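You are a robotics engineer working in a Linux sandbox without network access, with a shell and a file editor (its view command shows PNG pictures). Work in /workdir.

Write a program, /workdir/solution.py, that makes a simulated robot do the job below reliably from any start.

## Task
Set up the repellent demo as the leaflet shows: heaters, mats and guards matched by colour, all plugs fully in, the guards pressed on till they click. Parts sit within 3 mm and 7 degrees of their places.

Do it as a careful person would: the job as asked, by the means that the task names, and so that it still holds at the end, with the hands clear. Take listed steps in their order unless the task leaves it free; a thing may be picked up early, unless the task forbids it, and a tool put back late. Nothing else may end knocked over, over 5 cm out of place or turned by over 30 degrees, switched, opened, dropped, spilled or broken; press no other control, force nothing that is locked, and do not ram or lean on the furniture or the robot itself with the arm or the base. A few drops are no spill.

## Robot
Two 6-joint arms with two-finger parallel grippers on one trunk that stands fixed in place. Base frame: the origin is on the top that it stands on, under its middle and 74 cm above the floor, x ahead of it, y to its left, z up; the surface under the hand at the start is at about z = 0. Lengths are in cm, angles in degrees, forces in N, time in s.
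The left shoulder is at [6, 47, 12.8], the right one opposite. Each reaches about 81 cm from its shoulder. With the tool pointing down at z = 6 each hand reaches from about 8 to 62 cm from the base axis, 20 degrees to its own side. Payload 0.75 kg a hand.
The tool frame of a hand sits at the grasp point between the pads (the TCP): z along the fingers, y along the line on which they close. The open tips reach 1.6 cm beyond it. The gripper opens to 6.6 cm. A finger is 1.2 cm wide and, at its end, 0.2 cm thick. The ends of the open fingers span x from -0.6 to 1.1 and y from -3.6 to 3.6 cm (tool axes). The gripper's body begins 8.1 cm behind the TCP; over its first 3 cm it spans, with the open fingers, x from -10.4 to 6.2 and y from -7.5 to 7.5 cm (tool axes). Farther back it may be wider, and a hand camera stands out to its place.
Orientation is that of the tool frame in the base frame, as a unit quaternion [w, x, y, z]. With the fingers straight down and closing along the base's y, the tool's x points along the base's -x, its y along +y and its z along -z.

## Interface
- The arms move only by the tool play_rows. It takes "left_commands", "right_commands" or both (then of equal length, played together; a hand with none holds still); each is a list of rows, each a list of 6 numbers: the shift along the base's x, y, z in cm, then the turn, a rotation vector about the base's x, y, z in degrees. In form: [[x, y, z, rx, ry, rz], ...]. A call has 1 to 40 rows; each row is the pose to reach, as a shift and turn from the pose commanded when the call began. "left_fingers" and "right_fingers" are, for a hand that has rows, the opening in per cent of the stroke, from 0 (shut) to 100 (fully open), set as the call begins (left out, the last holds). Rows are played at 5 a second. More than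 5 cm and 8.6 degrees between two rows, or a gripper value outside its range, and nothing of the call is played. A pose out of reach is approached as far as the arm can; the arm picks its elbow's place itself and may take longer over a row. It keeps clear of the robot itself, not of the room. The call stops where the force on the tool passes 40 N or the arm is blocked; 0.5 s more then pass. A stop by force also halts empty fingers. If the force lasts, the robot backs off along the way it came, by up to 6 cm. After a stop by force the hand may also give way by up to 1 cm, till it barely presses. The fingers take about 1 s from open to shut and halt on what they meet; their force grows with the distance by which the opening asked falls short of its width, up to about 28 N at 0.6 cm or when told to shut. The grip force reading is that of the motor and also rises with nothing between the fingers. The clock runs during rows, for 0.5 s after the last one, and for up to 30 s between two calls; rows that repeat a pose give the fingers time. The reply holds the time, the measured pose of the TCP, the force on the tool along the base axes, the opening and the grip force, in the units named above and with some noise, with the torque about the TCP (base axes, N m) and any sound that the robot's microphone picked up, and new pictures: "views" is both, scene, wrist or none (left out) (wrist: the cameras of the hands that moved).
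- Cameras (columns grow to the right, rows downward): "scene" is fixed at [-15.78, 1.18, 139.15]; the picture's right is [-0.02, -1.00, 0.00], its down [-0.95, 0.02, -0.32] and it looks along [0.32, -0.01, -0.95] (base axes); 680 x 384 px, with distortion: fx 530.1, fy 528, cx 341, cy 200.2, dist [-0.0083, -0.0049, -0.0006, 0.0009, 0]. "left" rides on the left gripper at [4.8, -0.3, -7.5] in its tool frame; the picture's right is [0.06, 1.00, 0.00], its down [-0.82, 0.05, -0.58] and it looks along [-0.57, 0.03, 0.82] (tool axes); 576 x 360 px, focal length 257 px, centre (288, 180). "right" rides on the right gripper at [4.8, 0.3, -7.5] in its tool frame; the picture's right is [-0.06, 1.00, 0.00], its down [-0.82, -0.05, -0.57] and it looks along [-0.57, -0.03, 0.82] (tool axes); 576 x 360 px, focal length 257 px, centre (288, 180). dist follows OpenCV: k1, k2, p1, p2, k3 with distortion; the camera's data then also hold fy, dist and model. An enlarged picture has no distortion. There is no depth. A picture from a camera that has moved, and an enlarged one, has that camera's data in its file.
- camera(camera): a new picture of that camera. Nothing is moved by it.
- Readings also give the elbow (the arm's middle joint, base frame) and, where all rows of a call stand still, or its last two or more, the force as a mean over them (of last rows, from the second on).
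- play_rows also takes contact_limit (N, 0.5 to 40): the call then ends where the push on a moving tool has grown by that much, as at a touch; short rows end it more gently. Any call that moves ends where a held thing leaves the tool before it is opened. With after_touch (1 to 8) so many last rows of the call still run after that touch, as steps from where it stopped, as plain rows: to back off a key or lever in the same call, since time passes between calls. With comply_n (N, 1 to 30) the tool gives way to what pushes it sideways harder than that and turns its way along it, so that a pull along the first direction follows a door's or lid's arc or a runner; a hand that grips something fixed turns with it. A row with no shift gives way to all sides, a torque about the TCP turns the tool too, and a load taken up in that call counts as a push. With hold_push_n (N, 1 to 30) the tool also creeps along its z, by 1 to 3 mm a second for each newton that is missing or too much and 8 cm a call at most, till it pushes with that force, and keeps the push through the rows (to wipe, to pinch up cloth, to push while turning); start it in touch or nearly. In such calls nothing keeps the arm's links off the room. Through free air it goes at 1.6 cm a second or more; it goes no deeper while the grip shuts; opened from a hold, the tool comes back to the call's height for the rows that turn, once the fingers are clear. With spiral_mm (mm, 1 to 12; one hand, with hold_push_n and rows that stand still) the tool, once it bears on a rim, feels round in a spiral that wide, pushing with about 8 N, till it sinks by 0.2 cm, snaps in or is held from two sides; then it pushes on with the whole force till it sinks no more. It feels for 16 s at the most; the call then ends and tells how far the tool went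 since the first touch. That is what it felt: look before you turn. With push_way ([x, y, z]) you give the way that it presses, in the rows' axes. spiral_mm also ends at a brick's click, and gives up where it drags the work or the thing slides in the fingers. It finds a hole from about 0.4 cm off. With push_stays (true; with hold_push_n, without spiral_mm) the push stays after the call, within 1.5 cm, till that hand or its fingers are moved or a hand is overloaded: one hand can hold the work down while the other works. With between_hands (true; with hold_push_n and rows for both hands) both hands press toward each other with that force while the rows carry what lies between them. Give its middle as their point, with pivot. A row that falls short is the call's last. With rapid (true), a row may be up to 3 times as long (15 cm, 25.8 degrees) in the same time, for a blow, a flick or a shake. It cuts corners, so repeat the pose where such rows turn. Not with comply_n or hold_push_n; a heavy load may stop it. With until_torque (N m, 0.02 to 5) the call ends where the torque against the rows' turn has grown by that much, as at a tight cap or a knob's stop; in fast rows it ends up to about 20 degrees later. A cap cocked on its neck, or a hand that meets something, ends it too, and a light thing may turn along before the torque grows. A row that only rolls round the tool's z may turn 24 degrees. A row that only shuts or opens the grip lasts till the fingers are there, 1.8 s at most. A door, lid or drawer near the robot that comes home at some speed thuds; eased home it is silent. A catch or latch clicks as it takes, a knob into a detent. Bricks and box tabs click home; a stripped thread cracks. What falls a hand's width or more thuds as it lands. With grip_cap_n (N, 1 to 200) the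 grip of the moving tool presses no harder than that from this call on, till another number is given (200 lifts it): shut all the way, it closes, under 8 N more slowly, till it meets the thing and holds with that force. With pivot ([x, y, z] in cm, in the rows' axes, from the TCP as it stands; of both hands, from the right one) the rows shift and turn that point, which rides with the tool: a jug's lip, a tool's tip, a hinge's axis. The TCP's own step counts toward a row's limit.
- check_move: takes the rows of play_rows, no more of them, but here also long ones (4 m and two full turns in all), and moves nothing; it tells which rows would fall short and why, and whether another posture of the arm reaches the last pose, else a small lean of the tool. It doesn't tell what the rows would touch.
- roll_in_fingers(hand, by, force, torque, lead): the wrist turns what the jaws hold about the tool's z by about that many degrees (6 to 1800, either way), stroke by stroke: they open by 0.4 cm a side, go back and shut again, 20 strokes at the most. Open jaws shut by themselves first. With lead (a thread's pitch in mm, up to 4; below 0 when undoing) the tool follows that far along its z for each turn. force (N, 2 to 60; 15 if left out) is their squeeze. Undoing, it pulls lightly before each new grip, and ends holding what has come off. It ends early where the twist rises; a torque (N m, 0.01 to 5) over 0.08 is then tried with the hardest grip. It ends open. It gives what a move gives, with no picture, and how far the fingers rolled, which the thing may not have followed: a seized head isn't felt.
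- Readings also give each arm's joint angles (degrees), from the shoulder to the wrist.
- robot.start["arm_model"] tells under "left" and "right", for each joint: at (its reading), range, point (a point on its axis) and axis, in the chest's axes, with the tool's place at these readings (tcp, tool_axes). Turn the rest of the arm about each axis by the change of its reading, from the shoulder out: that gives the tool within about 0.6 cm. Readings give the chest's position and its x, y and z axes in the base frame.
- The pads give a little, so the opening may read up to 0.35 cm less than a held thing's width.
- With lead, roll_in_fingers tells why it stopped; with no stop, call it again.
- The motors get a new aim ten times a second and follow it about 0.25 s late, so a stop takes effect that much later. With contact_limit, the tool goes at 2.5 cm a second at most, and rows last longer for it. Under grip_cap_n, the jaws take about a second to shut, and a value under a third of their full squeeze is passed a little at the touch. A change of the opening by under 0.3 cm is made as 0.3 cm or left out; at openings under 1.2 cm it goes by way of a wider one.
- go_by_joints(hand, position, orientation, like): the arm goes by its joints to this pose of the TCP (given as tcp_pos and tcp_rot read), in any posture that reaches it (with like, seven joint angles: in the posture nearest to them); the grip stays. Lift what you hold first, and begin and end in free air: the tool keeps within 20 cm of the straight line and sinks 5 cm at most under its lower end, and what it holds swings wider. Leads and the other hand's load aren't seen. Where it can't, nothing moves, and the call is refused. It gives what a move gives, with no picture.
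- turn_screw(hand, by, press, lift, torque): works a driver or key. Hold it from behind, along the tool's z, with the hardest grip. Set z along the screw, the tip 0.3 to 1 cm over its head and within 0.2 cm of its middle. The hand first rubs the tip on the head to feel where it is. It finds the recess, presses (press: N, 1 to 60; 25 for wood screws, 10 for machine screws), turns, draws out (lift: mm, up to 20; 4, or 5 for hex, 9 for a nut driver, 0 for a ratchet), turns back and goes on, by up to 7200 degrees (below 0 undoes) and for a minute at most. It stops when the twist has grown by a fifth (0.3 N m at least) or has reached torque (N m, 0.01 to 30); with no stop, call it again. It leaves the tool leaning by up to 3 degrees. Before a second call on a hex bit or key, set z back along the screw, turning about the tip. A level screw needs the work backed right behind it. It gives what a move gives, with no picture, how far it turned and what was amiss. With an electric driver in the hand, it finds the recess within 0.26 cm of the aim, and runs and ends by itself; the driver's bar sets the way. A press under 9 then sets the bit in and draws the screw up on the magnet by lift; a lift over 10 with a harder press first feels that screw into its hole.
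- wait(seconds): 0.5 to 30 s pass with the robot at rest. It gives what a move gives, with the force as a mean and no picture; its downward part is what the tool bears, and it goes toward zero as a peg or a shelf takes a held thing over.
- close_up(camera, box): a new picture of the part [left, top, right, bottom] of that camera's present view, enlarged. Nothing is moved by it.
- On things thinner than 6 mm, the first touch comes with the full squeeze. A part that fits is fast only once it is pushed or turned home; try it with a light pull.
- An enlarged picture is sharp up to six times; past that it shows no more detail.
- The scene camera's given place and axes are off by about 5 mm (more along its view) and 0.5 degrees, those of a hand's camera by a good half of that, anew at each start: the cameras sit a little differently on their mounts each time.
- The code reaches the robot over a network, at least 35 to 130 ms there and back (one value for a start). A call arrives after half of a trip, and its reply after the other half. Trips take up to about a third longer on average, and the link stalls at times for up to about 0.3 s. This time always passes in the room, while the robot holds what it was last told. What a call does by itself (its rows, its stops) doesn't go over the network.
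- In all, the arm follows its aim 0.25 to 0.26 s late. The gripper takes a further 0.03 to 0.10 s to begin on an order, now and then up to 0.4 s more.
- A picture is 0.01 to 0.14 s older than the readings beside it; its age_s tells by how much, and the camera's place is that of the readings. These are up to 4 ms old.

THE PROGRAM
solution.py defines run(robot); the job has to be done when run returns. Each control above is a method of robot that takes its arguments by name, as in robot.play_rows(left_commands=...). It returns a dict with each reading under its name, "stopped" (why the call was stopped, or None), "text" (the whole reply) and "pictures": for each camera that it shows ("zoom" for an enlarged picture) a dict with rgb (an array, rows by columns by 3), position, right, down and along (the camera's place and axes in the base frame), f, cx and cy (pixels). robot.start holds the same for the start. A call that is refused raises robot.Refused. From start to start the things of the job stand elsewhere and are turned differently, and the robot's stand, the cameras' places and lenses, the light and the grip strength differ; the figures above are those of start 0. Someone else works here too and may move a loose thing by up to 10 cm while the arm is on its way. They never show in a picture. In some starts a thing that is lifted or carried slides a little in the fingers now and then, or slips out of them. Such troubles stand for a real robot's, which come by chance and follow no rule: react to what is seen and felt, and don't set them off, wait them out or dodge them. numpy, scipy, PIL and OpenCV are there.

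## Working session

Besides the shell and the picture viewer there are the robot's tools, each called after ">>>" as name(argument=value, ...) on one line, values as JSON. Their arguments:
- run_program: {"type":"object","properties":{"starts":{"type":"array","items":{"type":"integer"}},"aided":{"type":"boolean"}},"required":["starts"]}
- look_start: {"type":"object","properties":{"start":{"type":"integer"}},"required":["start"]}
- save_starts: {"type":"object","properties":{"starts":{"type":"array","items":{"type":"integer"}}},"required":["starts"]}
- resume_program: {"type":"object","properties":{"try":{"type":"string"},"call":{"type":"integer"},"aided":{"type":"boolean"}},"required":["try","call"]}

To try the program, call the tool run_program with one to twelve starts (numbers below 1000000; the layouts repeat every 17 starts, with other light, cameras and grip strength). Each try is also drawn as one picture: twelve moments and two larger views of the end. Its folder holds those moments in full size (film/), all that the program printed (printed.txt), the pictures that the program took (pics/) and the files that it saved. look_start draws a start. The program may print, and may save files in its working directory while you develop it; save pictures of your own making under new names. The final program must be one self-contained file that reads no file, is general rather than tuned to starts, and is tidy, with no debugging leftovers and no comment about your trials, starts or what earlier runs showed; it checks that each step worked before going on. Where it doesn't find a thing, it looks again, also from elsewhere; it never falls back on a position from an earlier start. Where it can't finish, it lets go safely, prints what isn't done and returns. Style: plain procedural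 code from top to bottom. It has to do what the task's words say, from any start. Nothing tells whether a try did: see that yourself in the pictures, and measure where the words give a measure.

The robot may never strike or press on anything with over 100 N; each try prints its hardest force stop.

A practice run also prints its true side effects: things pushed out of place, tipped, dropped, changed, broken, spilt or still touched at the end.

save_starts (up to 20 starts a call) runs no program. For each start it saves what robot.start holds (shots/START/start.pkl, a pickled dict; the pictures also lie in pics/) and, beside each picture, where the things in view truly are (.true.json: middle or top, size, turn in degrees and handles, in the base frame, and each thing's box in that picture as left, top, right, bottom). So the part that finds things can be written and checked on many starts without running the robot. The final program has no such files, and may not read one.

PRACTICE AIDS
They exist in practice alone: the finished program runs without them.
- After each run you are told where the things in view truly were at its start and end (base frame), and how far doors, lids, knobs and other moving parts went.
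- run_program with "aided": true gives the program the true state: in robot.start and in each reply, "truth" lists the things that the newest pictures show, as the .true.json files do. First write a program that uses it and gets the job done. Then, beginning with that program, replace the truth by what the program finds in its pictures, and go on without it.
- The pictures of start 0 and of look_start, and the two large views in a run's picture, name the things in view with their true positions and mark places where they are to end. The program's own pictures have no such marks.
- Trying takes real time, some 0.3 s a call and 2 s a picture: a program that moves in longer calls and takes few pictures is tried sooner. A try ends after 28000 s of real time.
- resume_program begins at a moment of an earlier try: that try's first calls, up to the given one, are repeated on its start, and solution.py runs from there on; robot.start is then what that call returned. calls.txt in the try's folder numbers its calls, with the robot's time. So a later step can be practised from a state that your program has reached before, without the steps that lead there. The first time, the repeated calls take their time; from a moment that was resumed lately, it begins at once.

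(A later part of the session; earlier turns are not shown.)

```bash
cd /workdir && cat src/15_things.py | head -0; cat src/20_vision.py src/30_kin.py
```

```text
# ---------------------------------------------------------------- pictures

def make_view(picture, pose):
    """A picture, freed of distortion and colour cast, with a map for each colour and the camera's pose."""
    rgb = picture["rgb"]
    f, fy, cx, cy = picture["f"], picture.get("fy", picture["f"]), picture["cx"] - 0.5, picture["cy"] - 0.5
    if "dist" in picture:
        K = np.array([[f, 0, cx], [0, fy, cy], [0, 0, 1]])
        rgb = cv2.undistort(rgb, K, np.array(picture["dist"], float))
    rgb = rgb.astype(np.float32)
    pixels = rgb[::3, ::3].reshape(-1, 3)
    high, low = pixels.max(1), pixels.min(1)
    neutral = pixels[(high - low < 0.27 * high) & (high > 70)]
    rgb /= np.median(neutral, 0) if len(neutral) > 100 else 120.0
    smooth = cv2.GaussianBlur(rgb, (0, 0), 0.7)
    light = smooth.mean(2)
    chroma = (smooth - light[..., None]) / (light[..., None] + 0.04)
    strength = np.linalg.norm(chroma, axis=2)
    maps = []
    for tint in TINTS.values():
        own = (np.array(tint) - np.mean(tint)) / (np.mean(tint) + 0.04)
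        share = chroma @ (own / (own @ own)).astype(np.float32)
        hue = share * np.linalg.norm(own) / (strength + 0.01)
        maps.append(np.clip((share - 0.2) / 0.5, 0, 1) * np.clip((hue - 0.72) / 0.13, 0, 1))
    plain = 1 - np.max(maps, 0)
    maps += [plain * np.clip((light - 0.45) / 0.4, 0, 1), plain * np.clip((1.0 - light) / 0.3, 0, 1),
             plain * np.clip((0.6 - light) / 0.3, 0, 1), np.ones_like(light)]
    return {"rgb": rgb, "light": light, "maps": np.array(maps, np.float32), "focal": np.array([f, fy]),
            "centre": np.array([cx, cy]), "pose": pose, "blind": np.zeros(light.shape, np.uint8)}


def camera_pose(picture):
    T = frame(picture["right"], picture["down"], picture["along"], picture["position"])
    return pose_of(six_of(T))


def project(view, points):
    local = apply(inv(view["pose"]), points)
    return local[..., :2] / np.maximum(local[..., 2:], 0.3) * view["focal"] + view["centre"]


def rays(view, pixels):
    flat = (np.asarray(pixels, float) - view["centre"]) / view["focal"]
    return np.concatenate([flat, np.ones_like(flat[..., :1])], -1) @ view["pose"][:3, :3].T


def on_level(view, pixels, height):
    """Where the pixels' rays meet the given height."""
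    way, eye = rays(view, pixels), view["pose"][:3, 3]
    return eye + way * (height - eye[2]) / np.minimum(way[..., 2:], -1e-3)


def sample(image, pixels):
    pixels = pixels.astype(np.float32)
    return cv2.remap(image, pixels[..., 0], pixels[..., 1], cv2.INTER_LINEAR, borderMode=cv2.BORDER_REPLICATE)


def in_sight(view, pixels, border=3):
    """Which pixels lie in the picture and clear of its blind parts."""
    height, width = view["blind"].shape
    inside = ((pixels >= border) & (pixels < [width - border, height - border])).all(-1)
    index = np.where(inside[..., None], pixels, 0).astype(int)
    return inside & (view["blind"][index[..., 1], index[..., 0]] == 0)


def shadowed(b, points, eye, grow):
    """Which points the box hides from the eye."""
    way = eye - points
    way[np.abs(way) < 1e-9] = 1e-9
    half = np.maximum(b["half"] + grow, 0.01)
    low, high = (b["middle"] - half - points) / way, (b["middle"] + half - points) / way
    enter, leave = np.minimum(low, high).max(1), np.maximum(low, high).min(1)
    return (leave > np.maximum(enter, 0)) & (enter < 1)


def visible_edges(model, T, view, others=()):
    """The model's edge samples that show in the view: their pixels, normals and how they move with the pose."""
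    to_camera = inv(view["pose"]) @ T
    eye = inv(to_camera)[:3, 3]
    sight = unit(model["point"] - eye)
    first, second = (model["first"] * sight).sum(1), (model["second"] * sight).sum(1)
    kind = model["kind"]
    rim = (kind <= SHARP) & (first * second < 0)
    crease = (kind == SHARP) & (first < -0.15) & (second < -0.15)
    index = np.flatnonzero(rim | crease | ((kind >= PATCH) & (first < -0.2)))
    out = unit(np.cross(model["along"][index], sight[index]))
    outward = model["second"][index] + model["first"][index] * (kind[index, None] <= SHARP)
    out *= np.where((out * outward).sum(1) < 0, -1, 1)[:, None]
    points = model["point"][index] + model["radius"][index, None] * out
    local = apply(to_camera, points)
    pixels = project(view, apply(T, points))
    keep = (local[:, 2] > 2) & in_sight(view, pixels)
    for owner, b in enumerate(model["boxes"]):
        keep &= (model["owner"][index] == owner) | ~shadowed(b, points, eye, -0.02 - 0.1 * b["radius"])
    for other, pose in others:
        to_other = inv(pose) @ T
        for b in other["boxes"]:
            keep &= ~shadowed(b, apply(to_other, points), apply(to_other, eye), -0.02)
    index, points, local, pixels, out = index[keep], points[keep], local[keep], pixels[keep], out[keep]
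    lens = np.zeros((len(index), 2, 3))
    lens[:, 0, 0] = lens[:, 1, 1] = 1
    lens[:, :, 2] = -local[:, :2] / local[:, 2:]
    lens = (lens * view["focal"][:, None] / local[:, 2, None, None]) @ to_camera[:3, :3]
    tangent = unit(np.einsum("nij,nj->ni", lens, model["along"][index]))
    normal = tangent[:, ::-1] * [1, -1]
    normal *= np.where(np.einsum("ni,nij,nj->n", normal, lens, out) < 0, -1, 1)[:, None]
    slope = np.einsum("ni,nij->nj", normal, lens)
    return {"index": index, "pixel": pixels, "normal": normal, "tangent": tangent, "crease": crease[index],
            "slope": np.hstack([slope, np.radians(np.cross(points, slope))])}


def edge_scores(model, edges, view, reach):
    """Across each edge sample: the offsets in pixels, and how well the picture shows that edge at each."""
    offsets = np.arange(-reach - 3, reach + 3.1, 0.5)
    line = edges["pixel"][:, None] + offsets[:, None] * edges["normal"][:, None]
    aside = edges["tangent"][:, None]
    rgb = sum(sample(view["rgb"], line + s * aside) for s in (-1.5, 0, 1.5)) / 3
    rgb = cv2.GaussianBlur(rgb, (7, 1), 1.0)
    colour = model["colour"][edges["index"]]
    own = np.zeros(line.shape[:2], np.float32)
    for c in np.unique(colour):
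        own[colour == c] = sample(view["maps"][c], line[colour == c])

    def at(values, step):
        return values[:, 6 + step:values.shape[1] - 6 + step]

    light = rgb.mean(2)
    base = cv2.blur(light, (13, 1))[:, 6:-6] + 0.15
    rise = np.linalg.norm(at(rgb, 1) - at(rgb, -1), axis=2) / base
    inner, outer = at(own, -4), at(own, 4)
    score = rise / (rise + 0.12) * inner * (0.45 + 0.55 * np.clip(inner - outer, 0, 1))
    plain = colour >= len(TINTS)
    darker = (at(light, -3) < at(light, 3)) == (colour != COLOURS.index("white"))[:, None]
    score = np.where(plain[:, None], rise / (rise + 0.12) * inner * np.where(darker, 1.0, 0.5), score)
    score = np.where(edges["crease"][:, None], 0.6 * rise / (rise + 0.12) * np.minimum(inner, outer), score)
    dip = np.maximum(np.minimum(at(light, -4), at(light, 4)) - at(light, 0), 0) / base
    drawn = (model["kind"][edges["index"]] == LINE)[:, None]
    score = np.where(drawn, dip / (dip + 0.04) * np.minimum(at(own, -6), at(own, 6)), score)
    rise = np.where(drawn, at(light, -4) + at(light, 4) - 2 * at(light, 0), rise)
    before, here, after = rise[:, :-2], rise[:, 1:-1], rise[:, 2:]
    peak = (here > before) & (here >= after) & in_sight(view, line[:, 7:-7], 2)
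    exact = offsets[7:-7] + 0.25 * (before - after) / np.minimum(before - 2 * here + after, -1e-6) * peak
    return exact, score[:, 1:-1] * peak


def stiffness_of(slack, about):
    """The inverse covariance of a pose that is known to within the slack in a frame that rides on it."""
    strains = np.array([six_of(inv(about) @ pose_of(step) @ about) for step in 1e-3 * np.eye(6)]) * 1e3 / slack
    return strains @ strains.T


def fit(model, T, views, slack, reaches=(12, 6, 3), others=(), prior=None, about=np.eye(4)):
    """Lay the model's edges on the views, starting at pose T.

    slack is how far (three shifts, three turns, in the frame "about" that rides on the thing) the pose may lie from the prior.
    Gives the pose, the share of its visible edges that were found, and their number.
    """
    prior = T if prior is None else prior
    stiffness = stiffness_of(slack, about)
    result = {"pose": T, "share": 0.0, "count": 0}
    for reach in reaches:
        seen = [(visible_edges(model, T, view, others), view) for view in views]
        seen = [(edges, *edge_scores(model, edges, view, reach)) for edges, view in seen if len(edges["index"])]
        if not seen:
            return result
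        slope = np.vstack([edges["slope"] for edges, _, _ in seen])
        offsets, scores = np.vstack([s[1] for s in seen]), np.vstack([s[2] for s in seen])
        rows = np.arange(len(slope))
        astray = six_of(inv(prior) @ T)
        step = np.zeros(6)
        for width in np.geomspace(0.7 * reach, 0.25 * reach, 8):
            miss = offsets - (slope @ step)[:, None]
            merit = scores ** 2 / (1 + (miss / width) ** 2) ** 2
            best = merit.argmax(1)
            weight = merit[rows, best] / (1 + width ** 2)
            normal = slope.T @ (weight[:, None] * slope) + stiffness
            step = np.linalg.solve(normal, slope.T @ (weight * offsets[rows, best]) - stiffness @ astray)
        T = T @ pose_of(step)
        miss = offsets - (slope @ step)[:, None]
        found = (np.minimum(scores / 0.4, 1) / (1 + (miss / 1.3) ** 4)).max(1)
        result = {"pose": T, "share": found.mean(), "count": found.sum()}
    return result


def slide(model, T, view, reach, others=()):
    """Turn the pose about the camera, by up to so many pixels, to where its edges meet the picture's best."""
    edges = visible_edges(model, T, view, others)
    if len(edges["index"]) < 8:
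        return T
    offsets, scores = edge_scores(model, edges, view, reach)
    scores = cv2.GaussianBlur(cv2.dilate(scores.astype(np.float32), np.ones((1, 9))), (13, 1), 3)
    rows = np.arange(len(scores))[::1 + len(scores) // 400]
    local = apply(inv(view["pose"]) @ T, model["point"][edges["index"][rows]])
    flat = local[:, :2] / local[:, 2:]
    flow = edges["normal"][rows] + flat * (flat * edges["normal"][rows]).sum(1, keepdims=True)
    steps = np.arange(-reach, reach + 1, 2.0)
    moves = np.array(list(itertools.product(steps, steps)))
    column = np.clip(np.round(2 * (moves @ flow.T + reach) - 1), 0, scores.shape[1] - 1).astype(int)
    du, dv = moves[scores[rows, column].sum(1).argmax()] / view["focal"]
    return view["pose"] @ turn([-dv, du, 0], np.degrees(1)) @ inv(view["pose"]) @ T


# ---------------------------------------------------------------- the arms' geometry

STATE = {}
ARMS = {hand: {} for hand in HANDS}
JOINT_AXES = (Z, Y, Y, Z, Y, Z)
STICTION = np.array([0.2, 1.1, 0.45, 0.25, 0.25, 0.25])
STIFFNESS = np.array([150, 300, 300, 35, 105, 25])
JOINT_RANGE = np.array([[-170, 170], [-88, 77], [26, 163], [-171, 171], [14, 122], [-172, 172]])


def other_hand(hand):
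    return HANDS[hand == "left"]


def forward(hand, joints):
    """The tool's pose at these joint angles."""
    arm = ARMS[hand]
    T = shift(*arm["shoulder"])
    for axis, degrees, length in zip(JOINT_AXES, joints, arm["links"]):
        T = T @ turn(axis, degrees) @ shift(z=length)
    return T


def inverse(hand, T):
    """The joint angles, elbow up, that bring the tool to this pose or as near as they can."""
    arm = ARMS[hand]
    _, upper, fore, _, _, tool = arm["links"]
    wrist = T[:3, 3] - tool * T[:3, 2] - arm["shoulder"]
    bend = np.arccos(np.clip((wrist @ wrist - upper ** 2 - fore ** 2) / (2 * upper * fore), -1, 1))
    lean = np.arctan2(np.hypot(*wrist[:2]), wrist[2]) - np.arctan2(fore * np.sin(bend), upper + fore * np.cos(bend))
    waist = np.arctan2(wrist[1], wrist[0])
    R = (turn(Y, -np.degrees(lean + bend)) @ turn(Z, -np.degrees(waist)) @ T)[:3, :3]
    return np.degrees([waist, lean, bend, np.arctan2(R[1, 2], R[0, 2]), np.arccos(np.clip(R[2, 2], -1, 1)),
                       np.arctan2(R[2, 1], -R[2, 0])])


def true_pose(hand, joints):
    """Where the tool truly is when the motors read these angles."""
    arm = ARMS[hand]
    return forward(hand, joints + arm["bias"][:6]) @ shift(*arm["bias"][6:])


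def joints_for(hand, T):
    """What the motors have to read for the tool to be truly at this pose."""
    arm = ARMS[hand]
    return inverse(hand, T @ shift(*-arm["bias"][6:])) - arm["bias"][:6]


def spare(joints):
    """How many degrees the tightest joint has to spare, with the wrist kept well off the waist's axis."""
    return min((joints - JOINT_RANGE[:, 0]).min(), (JOINT_RANGE[:, 1] - joints).min(), 2 * joints[1] + joints[2] - 24)


def leeway(hand, T):
    """Below zero, the pose is out of reach."""
    return spare(joints_for(hand, T))


def read_pose(reply, hand):
    w, x, y, z = reply[hand + "_tcp_rot"]
    return frame(*Rotation.from_quat([x, y, z, w]).as_matrix().T, reply[hand + "_tcp_pos"])


def note(reply):
    """Keep what a reply tells about the arms, and whether a click was heard."""
    STATE["clicked"] |= any(word in str(reply.get("heard")) for word in ("snap", "click"))
    for hand, arm in ARMS.items():
        if hand + "_tcp_pos" in reply:
            arm["read"] = read_pose(reply, hand)
            joints = inverse(hand, arm["read"])
            arm["drag"] = np.clip(arm["drag"] - joints + arm.get("joints", joints), -STICTION, STICTION)
            arm["joints"] = joints
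            arm["opening"] = reply[hand + "_gripper_width"]
            arm["force"] = np.array(reply[hand + "_ft_force"], float)
    return reply


def tool_pose(hand):
    return true_pose(hand, ARMS[hand]["joints"])


def set_up(robot):
    STATE.update(robot=robot, things={}, leads={}, done=[], clicked=False, failed=[])
    start = robot.start
    for hand, arm in ARMS.items():
        model = start["arm_model"][hand]
        shoulder, elbow, wrist, tcp = np.array([model["point"][1], model["point"][3], model["point"][5], model["tcp"]])
        upper, fore, tool = np.linalg.norm([elbow - shoulder, wrist - elbow, tcp - wrist], axis=1)
        arm.update(shoulder=shoulder + start["chest position"], links=(0, upper, fore, 0, 0, tool), bias=np.zeros(9),
                   aim=read_pose(start, hand), mount=np.eye(4), drag=np.zeros(6), load=None)
    note(start)
```

```bash
cd /workdir && cat src/33_room.py src/35_move.py
```

```text
# ---------------------------------------------------------------- keeping clear

FINGER = np.vstack(
    [np.linspace((x, 0.12, 1.48, 0.13), (wide, 0.7, -1.2, 0.55), 7) for x, wide in ((-0.05, -0.8), (0.68, 1.0))]
    + [np.linspace((x * 0.55, 0.85, -1.9, 0.7), (x, 1.25, -4.9, 1.15), 4) for x in (-1.5, 1.9)]
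    + [np.linspace((-1.5, 1.2, -6.6, 1.2), (1.6, 1.2, -6.6, 1.2), 3)])
PALM = np.vstack(
    [np.linspace((x, -6.4, -9.4, 1.4), (x, 6.4, -9.4, 1.4), 9) for x in (-1.4, 1.4)]
    + [np.linspace((0, y, -11.5, 3.2), (0, y, -20, 3.2), 4) for y in (-1, 1)]
    + [np.linspace((x, -1.2, z, 1.5), (x, 1.2, z, 1.5), 2)
       for x, z in ((4.9, -8.6), (4.2, -10.5), (-4.5, -13), (-7.3, -12.2), (-9.4, -11), (-10, -12.7), (-7.8, -13.6))])


def hand_balls(opening):
    """Balls (x, y, z, radius) that fill the gripper, in the tool's frame."""
    finger = FINGER + [0, opening / 2, 0, 0]
    return np.vstack([finger, finger * [1, -1, 1, 1], PALM])


def placed(T, balls):
    return np.column_stack([apply(T, balls[:, :3]), balls[:, 3]])


def thing_balls(name):
    """Balls along the edges of a thing, in its own frame."""
    model = MODELS[name]
    edges = np.column_stack([model["point"], model["radius"]])[model["owner"] >= 0]
    return edges[::1 + len(edges) // 70]


def arm_balls(hand, joints):
    """Balls along the upper arm and the forearm."""
    shoulder, links = ARMS[hand]["shoulder"], ARMS[hand]["links"]
    waist, lean, bend = np.radians(joints[:3])
    out = np.array([np.cos(waist), np.sin(waist), 0])
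    elbow = shoulder + links[1] * (np.sin(lean) * out + np.cos(lean) * Z)
    wrist = elbow + links[2] * (np.sin(lean + bend) * out + np.cos(lean + bend) * Z)
    return np.vstack([np.linspace([*shoulder, 5.5], [*elbow, 5.5], 6), np.linspace([*elbow, 4.5], [*wrist, 4], 7)[1:]])


def boxes_of(models, balls=()):
    """Posed models and balls as one table of rounded boxes."""
    boxes = [(shift(*-b["middle"]) @ inv(T), b["half"] - b["radius"], b["radius"]) for model, T in models for b in model["boxes"]]
    boxes += [(shift(-x, -y, -z), np.zeros(3), radius) for x, y, z, radius in balls]
    into, half, radius = (np.array(column) for column in zip(*boxes))
    return {"turn": into[:, :3, :3].reshape(-1, 3).T, "shift": into[:, :3, 3].ravel(), "half": half.ravel(), "radius": radius}


def surroundings(hand, skip=(), alone=False):
    """All that the hand has to keep clear of; alone, the other arm is left out."""
    models = [(ROOM, np.eye(4))] + [(MODELS[name], T) for name, T in STATE["things"].items() if name not in skip]
    other = other_hand(hand)
    balls = np.vstack([arm_balls(other, ARMS[other]["joints"])[2:], placed(tool_pose(other), np.array([[-1, 0, -9, 11]]))])
    return boxes_of(models, [] if alone else balls + [0, 0, 0, 2])


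def clearances(balls, room, table=0.0):
    """How far each ball is from the table and from the nearest box."""
    beyond = np.maximum(np.abs(balls[:, :3] @ room["turn"] + room["shift"]) - room["half"], 0) ** 2
    nearest = (np.sqrt(beyond[:, 0::3] + beyond[:, 1::3] + beyond[:, 2::3]) - room["radius"]).min(1)
    return np.minimum(nearest, balls[:, 2] - table) - balls[:, 3]


def arm_clearance(hand, joints, balls, room):
    """The least room that is left round the forearm and the given balls of the tool."""
    links = arm_balls(hand, joints)
    tool = placed(true_pose(hand, joints), balls)
    own = np.linalg.norm(tool[:, None, :3] - links[:5, :3], axis=2) - tool[:, 3:] - links[:5, 3]
    return min(clearances(np.vstack([tool, links[6:]]), room).min(), own.min())


def moving_balls(hand):
    """The gripper as it is now, with what it holds."""
    arm = ARMS[hand]
    balls = hand_balls(arm["opening"])
    return np.vstack([balls, placed(arm["grip"], thing_balls(arm["load"]))]) if arm["load"] else balls


def stand_off(hand, near, choices):
    """The first of the poses that is in reach and has a free straight way to a near one; else that one."""
    room, balls = surroundings(hand), moving_balls(hand)
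    need = min(arm_clearance(hand, joints_for(hand, near), balls, room) - 0.15, 1)
    for T in choices:
        way = [joints_for(hand, moved(near, share * row_between(near, T))) for share in (0.25, 0.5, 0.75, 1)]
        if all(spare(joints) > 0 and arm_clearance(hand, joints, balls, room) > need for joints in way):
            return T
    return near


def lifted(hand, joints, height):
    """Joint angles with the tool so much higher, drawn in where it would be out of reach."""
    T = raised(true_pose(hand, joints), height)
    if leeway(hand, T) > 0:
        return joints_for(hand, T)
    drawn_in = joints - [0, 1.1 * height, 0, 0, 0, 0]
    return drawn_in if spare(drawn_in) > -5 else joints


def route(hand, goal, margin=3.0):
    """Joint angles to pass through on a free way to the goal, or None."""
    start, end = ARMS[hand]["joints"], joints_for(hand, goal)
    room, balls = surroundings(hand), moving_balls(hand)
    ends = [(true_pose(hand, q), arm_clearance(hand, q, balls, room)) for q in (start, end)]

    def free(a, b):
        for q in np.linspace(a, b, 2 + int(np.abs((b - a) * [1, 1, 1, 0.4, 0.5, 0.3]).max() / 1.5))[1:]:
            T = true_pose(hand, q)
            need = min([margin] + [left - 0.15 + 0.2 * np.linalg.norm(T[:3, 3] - end_pose[:3, 3]) for end_pose, left in ends])
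            if arm_clearance(hand, q, balls, room) < need:
                return False
        return True

    ups = {h: lifted(hand, start, h) if h else start for h in (0, 4, 9, 15, 22)}
    downs = {h: lifted(hand, end, h) if h else end for h in ups}
    ups = {h: q for h, q in ups.items() if free(start, q)}
    downs = {h: q for h, q in downs.items() if free(q, end)}
    pairs = sorted(itertools.product(ups, downs), key=sum)
    for up, down in pairs:
        if free(ups[up], downs[down]):
            return [ups[up], downs[down], end]
    for (up, down), lean, bend in itertools.product(pairs[::-3], (-10, -25, 15), (80, 105)):
        between = np.r_[(start[0] + end[0]) / 2, lean, bend, (start[3:] + end[3:]) / 2]
        if free(ups[up], between) and free(between, downs[down]):
            return [ups[up], between, downs[down], end]
    return None

# ---------------------------------------------------------------- moving

# The upward force, in N, from which the tool is taken to bear on something, and the hardest that it presses.
TOUCH, HARDEST = 10, 35


class Trouble(Exception):
    """A step did not go as planned."""


def play(hand, poses, opening=None, **options):
    """Command the tool through a list of poses, given as the motors would read them."""
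    arm = ARMS[hand]
    if opening is not None:
        options[hand + "_fingers"] = float(np.clip(100 * opening / 6.6, 0, 100))
    options[hand + "_commands"] = [row_between(arm["aim"], T).tolist() for T in poses]
    reply = STATE["robot"].play_rows(**options)
    arm["drag"] = arm["drag"] + inverse(hand, poses[-1]) - aimed(hand)
    note(reply)
    if "out of reach" in reply["text"]:
        reply["stopped"] = "out of reach"
    arm["aim"] = arm["read"] if reply["stopped"] else poses[-1]
    return reply


def check(hand, reply):
    if reply["stopped"]:
        raise Trouble(f"the {hand} arm was stopped: {reply['stopped']}")


def aimed(hand):
    return inverse(hand, ARMS[hand]["aim"])


def rest(hand):
    """In free air, the arm is commanded to where it is, but for the lag of its joints in their friction."""
    arm = ARMS[hand]
    arm["aim"] = forward(hand, arm["joints"] + arm["drag"])


def follow(hand, path, pace=1.0):
    """Go through a list of joint angles in free air, in rows that are short enough."""
    here, rows, lead = aimed(hand), [], ARMS[hand]["drag"]
    for before, joints in zip([ARMS[hand]["joints"]] + path, path):
        lead = np.clip(lead + joints - before, -STICTION, STICTION)
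        goal = joints + lead
        poses = [forward(hand, q) for q in np.linspace(here, goal, 7)]
        length, twist = 6 * np.max([gap(a, b) for a, b in zip(poses, poses[1:])], axis=0)
        count = int(max(length / 3.2, twist / 6.5, np.abs(goal - here).max() / 9) / pace) + 1
        rows += [forward(hand, q) for q in np.linspace(here, goal, count + 1)[1:]]
        here = goal
    for first in range(0, len(rows), 40):
        check(hand, play(hand, rows[first:first + 40]))
    ARMS[hand]["drag"] = lead
    rest(hand)


def travel(hand, goal, pace=1.0):
    """Take the tool to a pose, round whatever is in the way."""
    way = route(hand, goal) or route(hand, goal, 1.5)
    if way is None:
        raise Trouble(f"the {hand} arm has no free way")
    follow(hand, way, pace)


def park(hand):
    """Take the arm out of the way, unless it is there."""
    joints = np.array([35 if hand == "left" else -35, -25, 105, 0, 90, 0])
    if np.abs(ARMS[hand]["joints"] - joints).max() > 4:
        travel(hand, true_pose(hand, joints))


def make_room(hand):
    """Take the other arm out of this one's way, and this one first where it blocks the other."""
    try:
        park(other_hand(hand))
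    except Trouble:
        park(hand)
        park(other_hand(hand))
    open_fingers(other_hand(hand))


def glide(hand, goal, pace=0.5):
    """Take the tool to a pose in a straight line."""
    start = tool_pose(hand)
    row = row_between(start, goal)
    count = int(max(np.linalg.norm(row[:3]) / 1.5, np.linalg.norm(row[3:]) / 5)) + 1
    follow(hand, [joints_for(hand, moved(start, row * k / count)) for k in range(1, count + 1)], pace)


def nudge(hand, row, point, lead=0.0):
    """Add a small shift and turn of a point of the tool to the command, and a share of the joints' friction."""
    arm = ARMS[hand]
    goal = moved(tool_pose(hand) @ shift(*point), row) @ shift(*-np.array(point))
    step = joints_for(hand, goal) - arm["joints"]
    step += lead * np.clip(np.abs(step) / (0.5 * STICTION), 0, 1) * (np.sign(step) * STICTION - arm["drag"])
    start = aimed(hand)
    count = 1 + int(max(np.array(gap(arm["aim"], forward(hand, start + step))) / [0.7, 2]))
    check(hand, play(hand, [forward(hand, q) for q in np.linspace(start, start + step, count + 1)[1:]]))


def miss_at(hand, goal, point):
    """How far a point of the tool, and the tool's turn, are from where the goal has them."""
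    return row_between(tool_pose(hand) @ shift(*point), goal @ shift(*point))


def set_fingers(hand, opening, **options):
    return play(hand, [ARMS[hand]["aim"]] * 3, opening, **options)


def open_fingers(hand):
    if ARMS[hand]["opening"] < 6.4:
        set_fingers(hand, 6.6)


def settle(hand, goal, point, within=0.08, steps=7):
    """Bring a point of the tool to where the goal has it, by small steps against the joints' friction."""
    for _ in range(steps):
        miss = miss_at(hand, goal, point)
        there = np.linalg.norm(miss[:3]) < within and np.linalg.norm(miss[3:]) < 12 * within
        if there or (miss[2] < 0 and ARMS[hand]["force"][2] > TOUCH):
            break
        nudge(hand, miss * [0.7, 0.7, 0.7, 0.5, 0.5, 0.5], point, 0.4)


def jacobian(hand, point):
    """How a point of the tool shifts, and the tool turns, for a degree of each joint."""
    joints = ARMS[hand]["joints"]
    poses = [forward(hand, joints + step) @ shift(*point) for step in 0.05 * np.eye(7, 6, -1)]
    return np.column_stack([row_between(poses[0], T) / 0.05 for T in poses[1:]])


def hover(hand, goal, point):
    """Come down to the goal again and again till a point of the tool is there, with the joints' friction set for going on down."""
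    steps = np.linalg.inv(jacobian(hand, point))
    for count in range(7):
        miss = miss_at(hand, goal, point)
        if count and np.linalg.norm(miss[:2]) < 0.05 and abs(miss[2]) < 0.25:
            break
        joints = aimed(hand) + steps @ (miss * ([0.7, 0.7, 0.7, 0.4, 0.4, 0.4] if count else 1))
        check(hand, play(hand, [forward(hand, joints + height * steps[:, 2]) for height in (0.9, 0.6, 0.3, 0)]))


def bear(hand, point, force):
    """Change the command toward where a point of the tool, held by what it touches, presses down with this force."""
    lacking = np.clip(ARMS[hand]["force"] - force * Z, -8, 8) * [0.5, 0.5, 0.85]
    give = np.degrees(np.degrees(jacobian(hand, point)[:3].T) / 100 @ lacking / STIFFNESS)
    return play(hand, [forward(hand, aimed(hand) + share * give) for share in (0.5, 1)])
```

```bash
cd /workdir && cat src/40_look.py
```

```text
# ---------------------------------------------------------------- looking

def hand_view(hand, picture):
    """A hand camera's picture as a view from where that camera truly is."""
    arm = ARMS[hand]
    tool = tool_pose(hand)
    on_tool = inv(arm["read"]) @ camera_pose(picture)
    view = make_view(picture, tool @ arm["mount"] @ on_tool)
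    mask_fingers(view, tool, arm["opening"])
    view["tool"] = tool
    return view


def frame_box(view, points, margin):
    """The part of a full view that holds these points, in the view's own proportions and enlarged six times at most."""
    size = np.array(view["blind"].shape[::-1])
    pixels = np.clip(project(view, points), 0, size)
    share = np.clip(((np.ptp(pixels, axis=0) + 2 * margin) / size).max(), 1 / 6, 1)
    corner = np.clip((pixels.max(0) + pixels.min(0) - share * size) / 2, 0, (1 - share) * size)
    return [int(round(value)) for value in (*corner, *(corner + share * size))]


def look(camera, points=None, margin=10):
    """A new view from the scene camera or a hand's camera: all of it, or enlarged on the given points."""
    robot = STATE["robot"]
    if camera != "scene":
        note(robot.wait(seconds=0.5))
    if points is None:
        picture = robot.camera(camera=camera)["pictures"][camera]
    else:
        picture = robot.close_up(camera=camera, box=frame_box(expected_view(camera), points, margin))["pictures"]["zoom"]
    view = make_view(picture, STATE["scene"]["pose"]) if camera == "scene" else hand_view(camera, picture)
    view["robot"] = robot_balls(camera)
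    return view


def robot_balls(camera):
    """Balls that cover the robot as this camera sees it."""
    balls = [np.linspace((0, 0, 3, 6), (-1, 0, 12, 3), 3)]
    for hand, arm in ARMS.items():
        balls += [arm_balls(hand, arm["joints"])[:6 if hand == camera else None], [[*arm["shoulder"][:2], 3, 11]]]
        balls += [placed(tool_pose(hand), np.array([[0, 3, -1.5, 3.5], [0, -3, -1.5, 3.5], [-2, 0, -11, 9], [0, 0, -19, 5]]))] * (hand != camera)
    return np.vstack(balls)


def expected_view(camera):
    """A camera's geometry as it stands now, without taking a picture."""
    return STATE["scene"] if camera == "scene" else view_from(camera, tool_pose(camera))


def view_from(hand, T):
    """The geometry of a hand's camera with the tool at this pose."""
    return {**ARMS[hand]["lens"], "pose": T @ ARMS[hand]["eye"]}


def viewpoints(hand, target, distance, leans, rolls=(0,)):
    """Reachable and free poses of the tool from which its camera sees a point beyond the fingers, the nearest first."""
    room, balls, found = surroundings(hand), moving_balls(hand), []
    for lean, yaw, roll in itertools.product(leans, range(0, 360, 24), rolls):
        camera = shift(*target) @ turn(Z, yaw) @ turn(X, 180 - lean) @ shift(z=-distance) @ turn(Z, roll) @ turn(X, -14)
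        T = camera @ inv(ARMS[hand]["eye"])
        if T[2, 3] > 8 and leeway(hand, T) > 3 and arm_clearance(hand, joints_for(hand, T), balls, room) > 2.5:
            found.append(T)
    return sorted(found, key=lambda T: np.linalg.norm(joints_for(hand, T) - ARMS[hand]["joints"]))


def calibrate_mount(hand, picture):
    """Find how the hand's camera truly sits, from the open fingers in its picture."""
    arm = ARMS[hand]
    on_tool = inv(arm["read"]) @ camera_pose(picture)
    view = make_view(picture, on_tool)
    fingers = finger_outline(arm["opening"])
    starts = [slide(fingers, shift(z=depth), view, 20) for depth in (-0.35, 0, 0.35)]
    found = max((fit(fingers, T, [view], (0.3, 0.3, 0.3, 0.2, 0.2, 0.2), prior=np.eye(4)) for T in starts), key=lambda r: r["share"])
    if found["share"] > arm.get("mount_share", 0):
        mask_fingers(view, found["pose"], arm["opening"])
        arm.update(mount=inv(found["pose"]), mount_share=found["share"], eye=inv(found["pose"]) @ on_tool,
                   lens={key: view[key] for key in ("focal", "centre", "blind")})


def place_board(view, guess, rough=False, others=()):
    """The board's pose in a view; from a rough guess it is also sought along its length."""
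    if not rough:
        found = fit(BOARD, guess, [view], (0.5, 0.5, 0.5, 1, 1, 1), (10, 5, 3), others)
        if found["share"] > 0.8:
            return found
    found = fit(BOARD, slide(BOARD, guess, view, 40, others), [view], (3, 3, 3, 5, 5, 5), (24, 12, 6, 3), others)
    for _ in range(2):
        if found["share"] < 0.88:
            tries = [fit(BOARD, found["pose"] @ shift(x), [view], (1, 1, 1, 3, 3, 3), (8, 6, 3), others)
                     for x in (-3, -2, -1.3, -0.6, 0, 0.6, 1.3, 2, 3)]
            found = max([found] + tries, key=lambda r: r["share"])
    return found


def search_board(view):
    """Find the board anywhere on the table by its green field, white strip and coloured labels."""
    spots = [(x, y, BOARD_TOP, 3) for x in np.linspace(-16.8, 16.8, 9) for y in (5, -3.4, -7)]
    spots += [(x, y, STRIP_TOP, 4) for x in np.linspace(-14, 14, 8) for y in (-1.4, 1.4)]
    spots += [(SOCKETS[name] + x, -5.3, BOARD_TOP, k) for k, name in enumerate(SCENTS) for x in (-2, -1, 0, 1, 2)]
    spots = np.array(spots)
    maps = [cv2.blur(cv2.dilate(m, np.ones((3, 3))), (5, 5)) for m in view["maps"][:5]]
    grid = np.array(list(itertools.product(np.arange(15, 55, 1.0), np.arange(-35, 35, 1.0), [0])))
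    best = []
    for yaw in range(-140, -39, 4):
        pixels = project(view, grid[:, None] + apply(turn(Z, yaw), spots[:, :3]))
        score = sum(sample(maps[k], pixels[:, spots[:, 3] == k]).sum(1) for k in range(5))
        best.append((score.max(), shift(*grid[score.argmax()]) @ turn(Z, yaw)))
    best.sort(key=lambda item: -item[0])
    return max((fit(BOARD, T, [view], (2, 2, 1, 1, 1, 5), (8, 5, 3)) for _, T in best[:3]), key=lambda r: r["count"])


def calibrate_arms(sightings, guess):
    """From the hand cameras' poses relative to the board: the board's place and each arm's standing joint errors."""
    spread = np.r_[1.0, 1.0, 0.7, np.tile([0.8, 0.6, 0.8, 3, 3, 3, 0.15, 0.1, 0.25], 2)]

    def misses(x):
        board = shift(x[0], x[1]) @ guess @ turn(Z, x[2])
        for k, hand in enumerate(HANDS):
            ARMS[hand]["bias"] = x[3 + 9 * k:12 + 9 * k]
        rows = [row_between(true_pose(hand, joints), board @ seen @ inv(ARMS[hand]["eye"])) for hand, joints, seen in sightings]
        return np.r_[(np.array(rows) / [0.07, 0.07, 0.07, 0.2, 0.2, 0.2]).ravel(), x / spread]

    x = least_squares(misses, np.zeros(21), loss="soft_l1", diff_step=None, x_scale=spread).x
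    STATE["things"]["board"] = shift(x[0], x[1]) @ guess @ turn(Z, x[2])
    return np.abs(misses(x)[:-21]).reshape(-1, 6).max(1)


def calibrate():
    """Find the board, and learn from it how the arms and the scene camera truly stand."""
    robot, things = STATE["robot"], STATE["things"]
    things["unseen"] = np.eye(4)
    for hand in HANDS:
        calibrate_mount(hand, robot.start["pictures"][hand])
        park(hand)
    picture = robot.camera(camera="scene")["pictures"]["scene"]
    STATE["scene"] = make_view(picture, camera_pose(picture))
    guess = level(search_board(STATE["scene"])["pose"], 0)
    sightings = []
    for hand, side in zip(HANDS, (-1, 1)):
        choices = [T for x, distance in ((5, 24), (8, 29), (3, 31))
                   for T in viewpoints(hand, apply(guess, (side * x, -1, 3)), distance, (10, 30, 45))]
        visited, mine = [ARMS[hand]["joints"]], []
        while choices and len(mine) < 6 and len(visited) < 12:
            novelty = [min(np.linalg.norm((joints_for(hand, T) - q) * [1, 1, 1, 1, 1, 0.5]) for q in visited) for T in choices]
            travel(hand, choices.pop(np.argmax(novelty)))
            note(robot.wait(seconds=0.5))
            visited.append(ARMS[hand]["joints"])
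            picture = robot.camera(camera=hand)["pictures"][hand]
            calibrate_mount(hand, picture)
            view = hand_view(hand, picture)
            found = place_board(view, guess, rough=True)
            if found["share"] > 0.75:
                mine.append((ARMS[hand]["joints"], inv(found["pose"]) @ view["pose"]))
                calibrate_arms(sightings + [(hand, *m) for m in mine], guess)
        sightings += [(hand, *m) for m in mine]
        park(hand)
    calibrate_arms(sightings, guess)
    view = look("scene", apply(things["board"], BOARD["point"]), 15)
    found = place_board(view, things["board"], rough=True)
    found = fit(BOARD, found["pose"], [view], (0.3, 0.3, 0.3, 0.1, 0.1, 0.1), (6, 3), prior=things["board"])
    STATE["scene"]["pose"] = things["board"] @ inv(found["pose"]) @ view["pose"]


def look_from(hand, choices, points=None, margin=10):
    """Go to the first of the poses that there is a way to, and take a view of the points."""
    for T in choices[:6]:
        way = route(hand, T)
        if way:
            follow(hand, way)
            return [look(hand, points, margin)]
    return []


def well_seen(hand, T, points):
    """Which of the points the hand's camera would see from this pose of the tool, near enough and from above."""
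    view = view_from(hand, T)
    eye = view["pose"][:3, 3]
    hidden = np.any([shadowed(b, points, eye, 0) for b in ROOM["boxes"]], 0)
    return in_sight(view, project(view, points), 15) & (np.linalg.norm(points - eye, axis=1) < min(62, 1.6 * eye[2])) & ~hidden


def overview():
    """Views of the whole table, from both hands and from the scene camera."""
    table = np.array(list(itertools.product(range(0, 61, 4), range(-64, 65, 4), [2])), float)
    wanted, views = np.ones(len(table)), []
    for hand, side in zip(HANDS, (1, -1)):
        aims = np.array(list(itertools.product((15, 30, 45), (0, 20 * side, 40 * side)))) + RANDOM.uniform(-5, 5, (9, 2))
        choices = [T for x, y in aims for T in viewpoints(hand, (x, y, 0), 45, (10, 30))]
        sees = np.array([well_seen(hand, T, table) for T in choices], float) * np.where(side * table[:, 1] > -8, 1, 0.2)
        for _ in range(5):
            order = np.argsort(-sees @ wanted)
            views += look_from(hand, [choices[k] for k in order])
            wanted[well_seen(hand, tool_pose(hand), table)] *= 0.25
        park(hand)
    for x, y in itertools.product((15, 45), (44, 0, -44)):
        views.append(look("scene", [(x + a, y + b, 0) for a in (-16, 16) for b in (-23, 23)], 2))
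    return views
```

```bash
cd /workdir && cat src/45_find.py
```

```text
# ---------------------------------------------------------------- finding the things

FURNITURE = ("leaflet", "plug holder", "mat holder")
FLIPS = (np.eye(4), turn(Z, 180), turn(X, 180), turn(Y, 180))
DIRECTIONS = np.array([d for d in itertools.product((-1, 0, 1), repeat=3) if any(d)], float)


def corners(b, grow=0.0):
    return b["middle"] + np.array(list(itertools.product((-1, 1), repeat=3))) * (b["half"] + grow)


def outer_points(name):
    return np.vstack([corners(b) for b in MODELS[name]["boxes"]])


def skin(b):
    """Points on the faces of a box, and the area vector that each stands for."""
    half = b["half"] - 0.1 * b["radius"]
    counts = np.ceil((4 + 0.3 * half.max()) * half / half.max()).astype(int)
    points, areas = [], []
    for k, s in itertools.product(range(3), (-1, 1)):
        steps = [[s] if j == k else (np.arange(counts[j]) + 0.5) / counts[j] * 2 - 1 for j in range(3)]
        face = np.array(list(itertools.product(*steps))) * half + b["middle"]
        points += list(face)
        areas += [s * np.eye(3)[k] * 4 * half.prod() / half[k] / len(face)] * len(face)
    return np.array(points), np.array(areas)


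def paint(mask, view, points):
    """Fill the outline of some points, unless they reach behind the camera."""
    if apply(inv(view["pose"]), points)[:, 2].min() > 1:
        cv2.fillConvexPoly(mask, cv2.convexHull(np.clip(project(view, points), -9000, 9000).astype(np.int32)), 1)


def evidence(view, name):
    """Where the view shows the thing's colour, with all left out that the robot and known things account for."""
    colour = MODELS[name]["boxes"][0]["colour"]
    hidden = view["blind"].copy()
    for other, T in STATE["things"].items():
        for b in MODELS[other]["boxes"] if other != name else ():
            if b["colour"] == colour or other in ("leaflet", "card"):
                paint(hidden, view, apply(T, corners(b, 1.5 if other == "leaflet" else 0.3)))
        for p in MODELS[other]["patches"] if other == "board" else ():
            if p["colour"] == colour:
                paint(hidden, view, apply(T, corners({"middle": p["middle"], "half": np.r_[p["half"], 0]}, 0.3)))
    for x, y, z, radius in view["robot"]:
        paint(hidden, view, np.array([x, y, z]) + radius * unit(DIRECTIONS))
    own = view["maps"][COLOURS.index(colour)]
    if colour not in TINTS:
        plain = (1 - view["maps"][:len(TINTS)].max(0)) * (1 - hidden)
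        light = cv2.medianBlur(view["light"], 3)
        light = light / np.percentile(np.r_[light[(plain > 0.9) & (light > 0.6)][::7], 1], 50 if name != "leaflet" else 30)
        ramp = ([1.12, 1.24], [0, 1]) if colour == "white" else ([0.2, 0.3, 0.62, 0.72], [0, 1, 1, 0])
        own = cv2.medianBlur((plain * np.interp(light, *ramp)).astype(np.float32), 3 if colour == "white" else 5)
    own = cv2.morphologyEx(own, cv2.MORPH_CLOSE, np.ones((21, 21) if name == "leaflet" else (7, 7)))
    own = cv2.GaussianBlur(own * (1 - hidden), (0, 0), 0.7)
    return {**view, "own": own, "blind": hidden, "sums": cv2.integral(own)}


def overlap(name, poses, views):
    """For each pose of the thing: how well its outline and the colour's blotch cover one another, from 0 to 1."""
    body = MODELS[name]["boxes"][0]
    points, areas = skin(body)
    both, either, looks = np.zeros((3, len(poses)))
    for view in views:
        size = np.array(view["own"].shape[::-1])
        local = inv(view["pose"]) @ poses
        middle = local[:, :3, :3] @ body["middle"] + local[:, :3, 3]
        beyond = np.abs(middle[:, :2] + middle[:, 2:] * (view["centre"] - size / 2) / view["focal"]) - middle[:, 2:] * size / 2 / view["focal"]
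        index = np.flatnonzero((middle[:, 2] > 5) & (beyond.max(1) < 1.5 * body["half"].max()))
        at = points @ local[index, :3, :3].transpose(0, 2, 1) + local[index, None, :3, 3]
        depth = np.maximum(at[..., 2], 1)
        pixels = at[..., :2] / depth[..., None] * view["focal"] + view["centre"] + 0.5
        weight = np.maximum(-(areas @ local[index, :3, :3].transpose(0, 2, 1) * at).sum(2), 0) / depth ** 3 * view["focal"].prod()
        seen = weight * in_sight(view, pixels, 0)
        u, v = np.clip(pixels, 0, size - 1).astype(int).transpose(2, 0, 1)
        around = middle[index, None] + (np.linalg.norm(body["half"]) + 0.7) * unit(DIRECTIONS)
        around = np.clip(around[..., :2] / np.maximum(around[..., 2:], 1) * view["focal"] + view["centre"], 0, size).astype(int)
        (u0, v0), (u1, v1) = around.min(1).T, around.max(1).T
        blotch = view["sums"][v1, u1] - view["sums"][v0, u1] - view["sums"][v1, u0] + view["sums"][v0, u0]
        common = np.minimum((seen * view["own"][v, u]).sum(1), blotch)
        share = seen.sum(1) / weight.sum(1)
        trust = share * (middle[index, 2] / view["focal"][0]) ** 1.5
        both[index] += trust * common
        either[index] += trust * (seen.sum(1) + blotch - common)
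        looks[index] += share
    return both / (either + 1e-9) * looks / (looks + 0.7)


def blotches(name, views):
    """Places on the table where the views show about as much of the thing's colour as it has."""
    body = MODELS[name]["boxes"][0]
    sides = np.sort(2 * body["half"])
    spots = []
    for view in views:
        _, _, stats, centres = cv2.connectedComponentsWithStats((view["own"] > 0.5).astype(np.uint8))
        places = on_level(view, centres[1:], sides[1] / 2)
        area = stats[1:, 4] * (apply(inv(view["pose"]), places)[:, 2] / view["focal"][0]) ** 2
        spots += list(places[(area > 0.15 * sides[0] * sides[2]) & (area < 3 * sides[1] * sides[2])
                             & (np.abs(places[:, :2] - [33, 0]) < [40, 72]).all(1)])
    apart = []
    for spot in spots:
        if all(np.linalg.norm(spot - other) > 1 + 0.1 * sides[2] for other in apart):
            apart.append(spot)
    return apart


def upended(ups, step=15):
    """All the ways to stand with one of the given own directions up."""
    tips = [turn(unit(np.cross(up, Z)) if angle(up, Z) < 179 else X, angle(up, Z)) for up in np.array(ups, float)]
    return [turn(Z, yaw) @ tip for tip in tips for yaw in range(0, 360, step)]


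def attitudes(name):
    """The own directions that can point up while the thing rests on the table."""
    points = outer_points(name)
    hull = ConvexHull(points)
    areas = np.linalg.norm(np.cross(*(points[hull.simplices[:, k]] - points[hull.simplices[:, 0]] for k in (1, 2))), axis=1)
    return np.unique(-hull.equations[areas > 0.3, :3].round(3) + 0.0, axis=0)


def resting(name, spots, turns):
    """Poses of a thing that touch the table, with its body's middle over one of the spots."""
    middle = MODELS[name]["boxes"][0]["middle"]
    turns = [R @ shift(*-middle) for R in turns]
    return [shift(x, y, -apply(R, outer_points(name))[:, 2].min()) @ R for R in turns for x, y, _ in spots]


def climb(name, views, poses, count, axes=Z):
    """The best of the poses, each shifted and turned about the given base axes till it covers the colour best."""
    body = MODELS[name]["boxes"][0]
    poses = np.array(poses).reshape(-1, 4, 4)
    score = overlap(name, poses, views)
    best = np.argsort(-score)[:count]
    poses, score = poses[best] @ shift(*body["middle"]), score[best]
    for spread in np.geomspace(1, 0.15, 10):
        tries = np.repeat(poses[:, None], 30, 1)
        tries[..., :3, 3] += RANDOM.normal(0, spread * (0.5 + 0.08 * body["half"].max()), (len(poses), 30, 3))
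        tries[..., :3, :3] = Rotation.from_rotvec(RANDOM.normal(0, 0.12 * spread, (30, 3)) * axes).as_matrix() @ tries[..., :3, :3]
        lowest = (tries[..., 2, :3] @ (corners(body) - body["middle"]).T).min(-1) + tries[..., 2, 3]
        tries[..., 2, 3] += np.clip(lowest, *(0, 0) if name in FURNITURE else (-0.4, 9)) - lowest
        scores = overlap(name, tries.reshape(-1, 4, 4) @ shift(*-body["middle"]), views).reshape(-1, 30)
        better = scores.max(1) > score
        poses[better], score = tries[better, scores[better].argmax(1)], np.maximum(score, scores.max(1))
    return [poses[k] @ shift(*-body["middle"]) for k in np.argsort(-score)]


def occluders(name):
    """The known things that may hide a part of this one."""
    return [(MODELS[other], T) for other, T in STATE["things"].items() if other not in (name, "unseen")]


def lay(name, T, views, slack, reaches=(10, 5, 3)):
    """Fit a thing's edges to the views; gives the pose and the share of the edges that each view bears out."""
    model, others = MODELS[name], occluders(name)
    views = [view for view in views if len(visible_edges(model, T, view)["index"]) > 12]
    found = fit(model, T, views, slack, reaches, others)
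    each = [fit(model, found["pose"], [view], (0.3, 0.3, 0.3, 1, 1, 1), (4, 3), others) for view in views]
    return found["pose"], joint_share(each)


def distinct(name, poses, distance, degrees):
    """The poses without those that nearly repeat an earlier one."""
    middle, kept = shift(*MODELS[name]["boxes"][0]["middle"]), []
    for T in poses:
        gaps = [gap(T @ middle @ flip, other @ middle) for other in kept for flip in FLIPS]
        if all(apart > distance or turned > degrees for apart, turned in gaps):
            kept.append(T)
    return kept


def seats(name):
    """Where the mat holder has a seat for this thing."""
    if "mat holder" not in STATE["things"]:
        return []
    places = [shift(x, -2.8, 1.5) for x in (-5.5, 0, 5.5)] if name.endswith("mat") else [shift(0, 3.5, 0.4)] * (name == "card")
    return [STATE["things"]["mat holder"] @ flip @ place for flip in FLIPS[:2] for place in places]


def candidates(name, views):
    """The likeliest poses of a thing in views of the whole table, each with its merit, the best first."""
    shown = [evidence(view, name) for view in views]
    if name == "leaflet":
        poses = resting(name, list(itertools.product(range(45, 80, 4), range(-32, 33, 4), [0])),
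                        [turn(Z, yaw) @ turn(X, -28) for yaw in range(-130, -49, 10)])
    else:
        poses = resting(name, blotches(name, shown), upended([Z] if name in FURNITURE else [X, Y, Z]))
    poses = distinct(name, climb(name, shown, poses, 20), 3, 180)[:3]
    seated = np.array(seats(name)).reshape(-1, 4, 4)
    if overlap(name, seated, shown).max(initial=0) > 0.2:
        poses = [seated[overlap(name, seated, shown).argmax()]]
    standing = name in FURNITURE or (name == "card" and len(poses) == 1 and poses[0][2, 2] > 0.98)
    laid = [lay(name, T, views, (1, 1, 0.02, 0.1, 0.1, 8) if standing else (0.5, 0.5, 0.5, 4, 4, 4)) for T in poses]
    return sorted([(share * overlap(name, T[None], shown)[0] ** 0.5, T) for T, share in laid], key=lambda item: -item[0])


def worth(found):
    """How convincing a fit is."""
    return found["share"] * found["count"] / (found["count"] + 15)


def closest_pose(name, views, guess):
    """The pose, in any attitude near a guess, that close views bear out best, and its share of edges."""
    model, others = MODELS[name], occluders(name)
    middle = shift(*model["boxes"][0]["middle"])
    shown, spot = [evidence(view, name) for view in views], [(guess @ middle)[:3, 3]]
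    poses, slack = [guess], (1, 1, 0.3, 1, 1, 12)
    if name != "card":
        slack = (1, 1, 1, 12, 12, 12)
        slanted = [up for up in itertools.product(range(-2, 3), range(3), range(-2, 3)) if np.abs(up).max() == 2]
        for ups, count, axes in (([X], 3, Z), ([Y], 3, Z), ([Z], 4, Z), (slanted, 14, 1)):
            poses += distinct(name, climb(name, shown, resting(name, spot, upended(ups)), 4 * count, axes), 1, 12)[:count]
        poses += [T @ middle @ FLIPS[2] @ inv(middle) for T in poses]
        lying = resting(name, spot, upended([up for up in attitudes(name) if up[0] > 0 or (up[0] == 0 and up[1] >= 0)], 20))
        lying = [fit(model, slide(model, T, views[0], 36, others), views[:1], (1, 1, 1, 5, 5, 5), (10, 4), others) for T in lying]
        poses += [found["pose"] for found in sorted(lying, key=worth)[-8:]]
    results = []
    for view in views:
        fits = [fit(model, slide(model, T, view, 12, others), [view], slack, (12, 6, 3), others) for T in poses]
        for found in sorted(fits, key=worth)[-5:]:
            each = [fit(model, slide(model, found["pose"], other, 14, others), [other], (0.4, 0.4, 0.4, 2, 2, 2), (8, 5, 3), others)
                    for other in views]
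            results.append((mean_pose([r["pose"] for r in each]), joint_share(each)))
    return max(results, key=lambda item: item[1])


def righted(name, T, views):
    """Of the poses that look alike, the one with a mat's or the card's top up and the card's print to the front."""
    middle = shift(*MODELS[name]["boxes"][0]["middle"])
    if name.endswith(("mat", "card")) and T[2, 2] < 0:
        T = T @ middle @ FLIPS[2] @ inv(middle)
    if name.endswith(("mat", "card")) and angle(T[:3, 2], Z) < 5:
        T = level(T @ middle, (T @ middle)[2, 3]) @ inv(middle)
        T = next((level(T, seat[2, 3]) for seat in seats(name) if gap(seat, T)[0] < 1.5), T)
    if name == "card":
        face, vote = apply(T, list(itertools.product(np.linspace(-6.5, 6.5, 20), [0], np.linspace(5, 11, 12)))), 0
        for view in views:
            dark, bright = np.percentile(sample(view["light"], project(view, face)[None]), (30, 93))
            vote -= unit(apply(inv(T @ middle), view["pose"][:3, 3]))[1] ** 3 * np.clip(bright / dark - 1.9, -0.6, 0.6)
        T = T @ FLIPS[int(vote < 0)]
    return T


def mean_pose(poses):
    return poses[0] @ pose_of(np.mean([six_of(inv(poses[0]) @ T) for T in poses], 0))


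def joint_share(fits):
    """The share of the visible edges that were found, over several fits."""
    return sum(r["count"] for r in fits) / (sum(r["count"] / (r["share"] + 1e-6) for r in fits) + 8)


def survey():
    """Find the rough poses of all things that are not in their places yet."""
    things = STATE["things"]
    for hand in HANDS:
        make_room(hand)
    things["unseen"] = np.eye(4)
    views = overview()
    groups = [FURNITURE[:1], FURNITURE[1:], ["card"], *([f"{scent} {kind}" for kind in ("heater", "guard", "mat")] for scent in SCENTS), ["cover"]]
    for name in set(things) - set(STATE["done"]) - {"board"}:
        del things[name]
    for group in groups:
        pending = [name for name in group if name not in STATE["done"]]
        while pending:
            found = {name: candidates(name, views) for name in pending}
            name = max(pending, key=lambda name: found[name][0][0] if found[name] else 0)
            STATE["leads"][name] = [T for merit, T in found[name] if merit > 0.08]
            if found[name] and found[name][0][0] > (0.3 if name.endswith(("heater", "guard")) else 0.15):
                things[name] = found[name][0][1]
            pending.remove(name)


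def inspect(name, guess):
    """Look at a thing closely from several sides; if it is there, gives the hand that looks at it."""
    body = MODELS[name]["boxes"][0]
    centre, radius = apply(guess, body["middle"]), np.linalg.norm(body["half"])
    hand = HANDS[int(centre[1] < 0)]
    make_room(hand)
    open_fingers(hand)
    choices = viewpoints(hand, centre, 22 + radius, (15, 35, 50), (-60, 0, 60))
    choices = [T for T in choices if len(visible_edges(MODELS[name], guess, view_from(hand, T), occluders(name))["index"])
               > 0.6 * len(visible_edges(MODELS[name], guess, view_from(hand, T))["index"])]
    choices.sort(key=lambda T: np.abs(unit((view_from(hand, T)["pose"][:3, 3] - centre) @ guess[:3, :3])).min() < 0.3)
    views, share = [], 0
    while choices and len(views) < 4 and (len(views) < 2 or share < 0.72):
        views += look_from(hand, choices, centre + (radius + 4) * unit(DIRECTIONS), 0)
        sight = expected_view(hand)["pose"][:3, 3] - centre
        choices = [T for T in choices[1:] if angle(view_from(hand, T)["pose"][:3, 3] - centre, sight) > 38]
        if len(views) > 1 or (views and not choices):
            pose, share = closest_pose(name, views, guess)
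            print("  inspect", name, [view["id"] for view in views], round(share, 2), pose[:3, 3], "tilt", round(angle(pose[:3, 2], Z)))  #DBG
            if share < 0.3:
                break
    if share > 0.58:
        STATE["things"][name] = righted(name, pose, views)
        return hand
    return None


def locate(name):
    """Make sure of a thing's pose: where it was last seen, or else wherever a new survey shows it."""
    things = STATE["things"]
    for again in (False, True, True):
        if again:
            survey()
        guesses = [things[name]] if name in things else []
        for guess in guesses + STATE["leads"].pop(name, [])[len(guesses):]:
            hand = inspect(name, guess)
            if hand:
                return hand
    raise Trouble(f"the {name} was not found")
```

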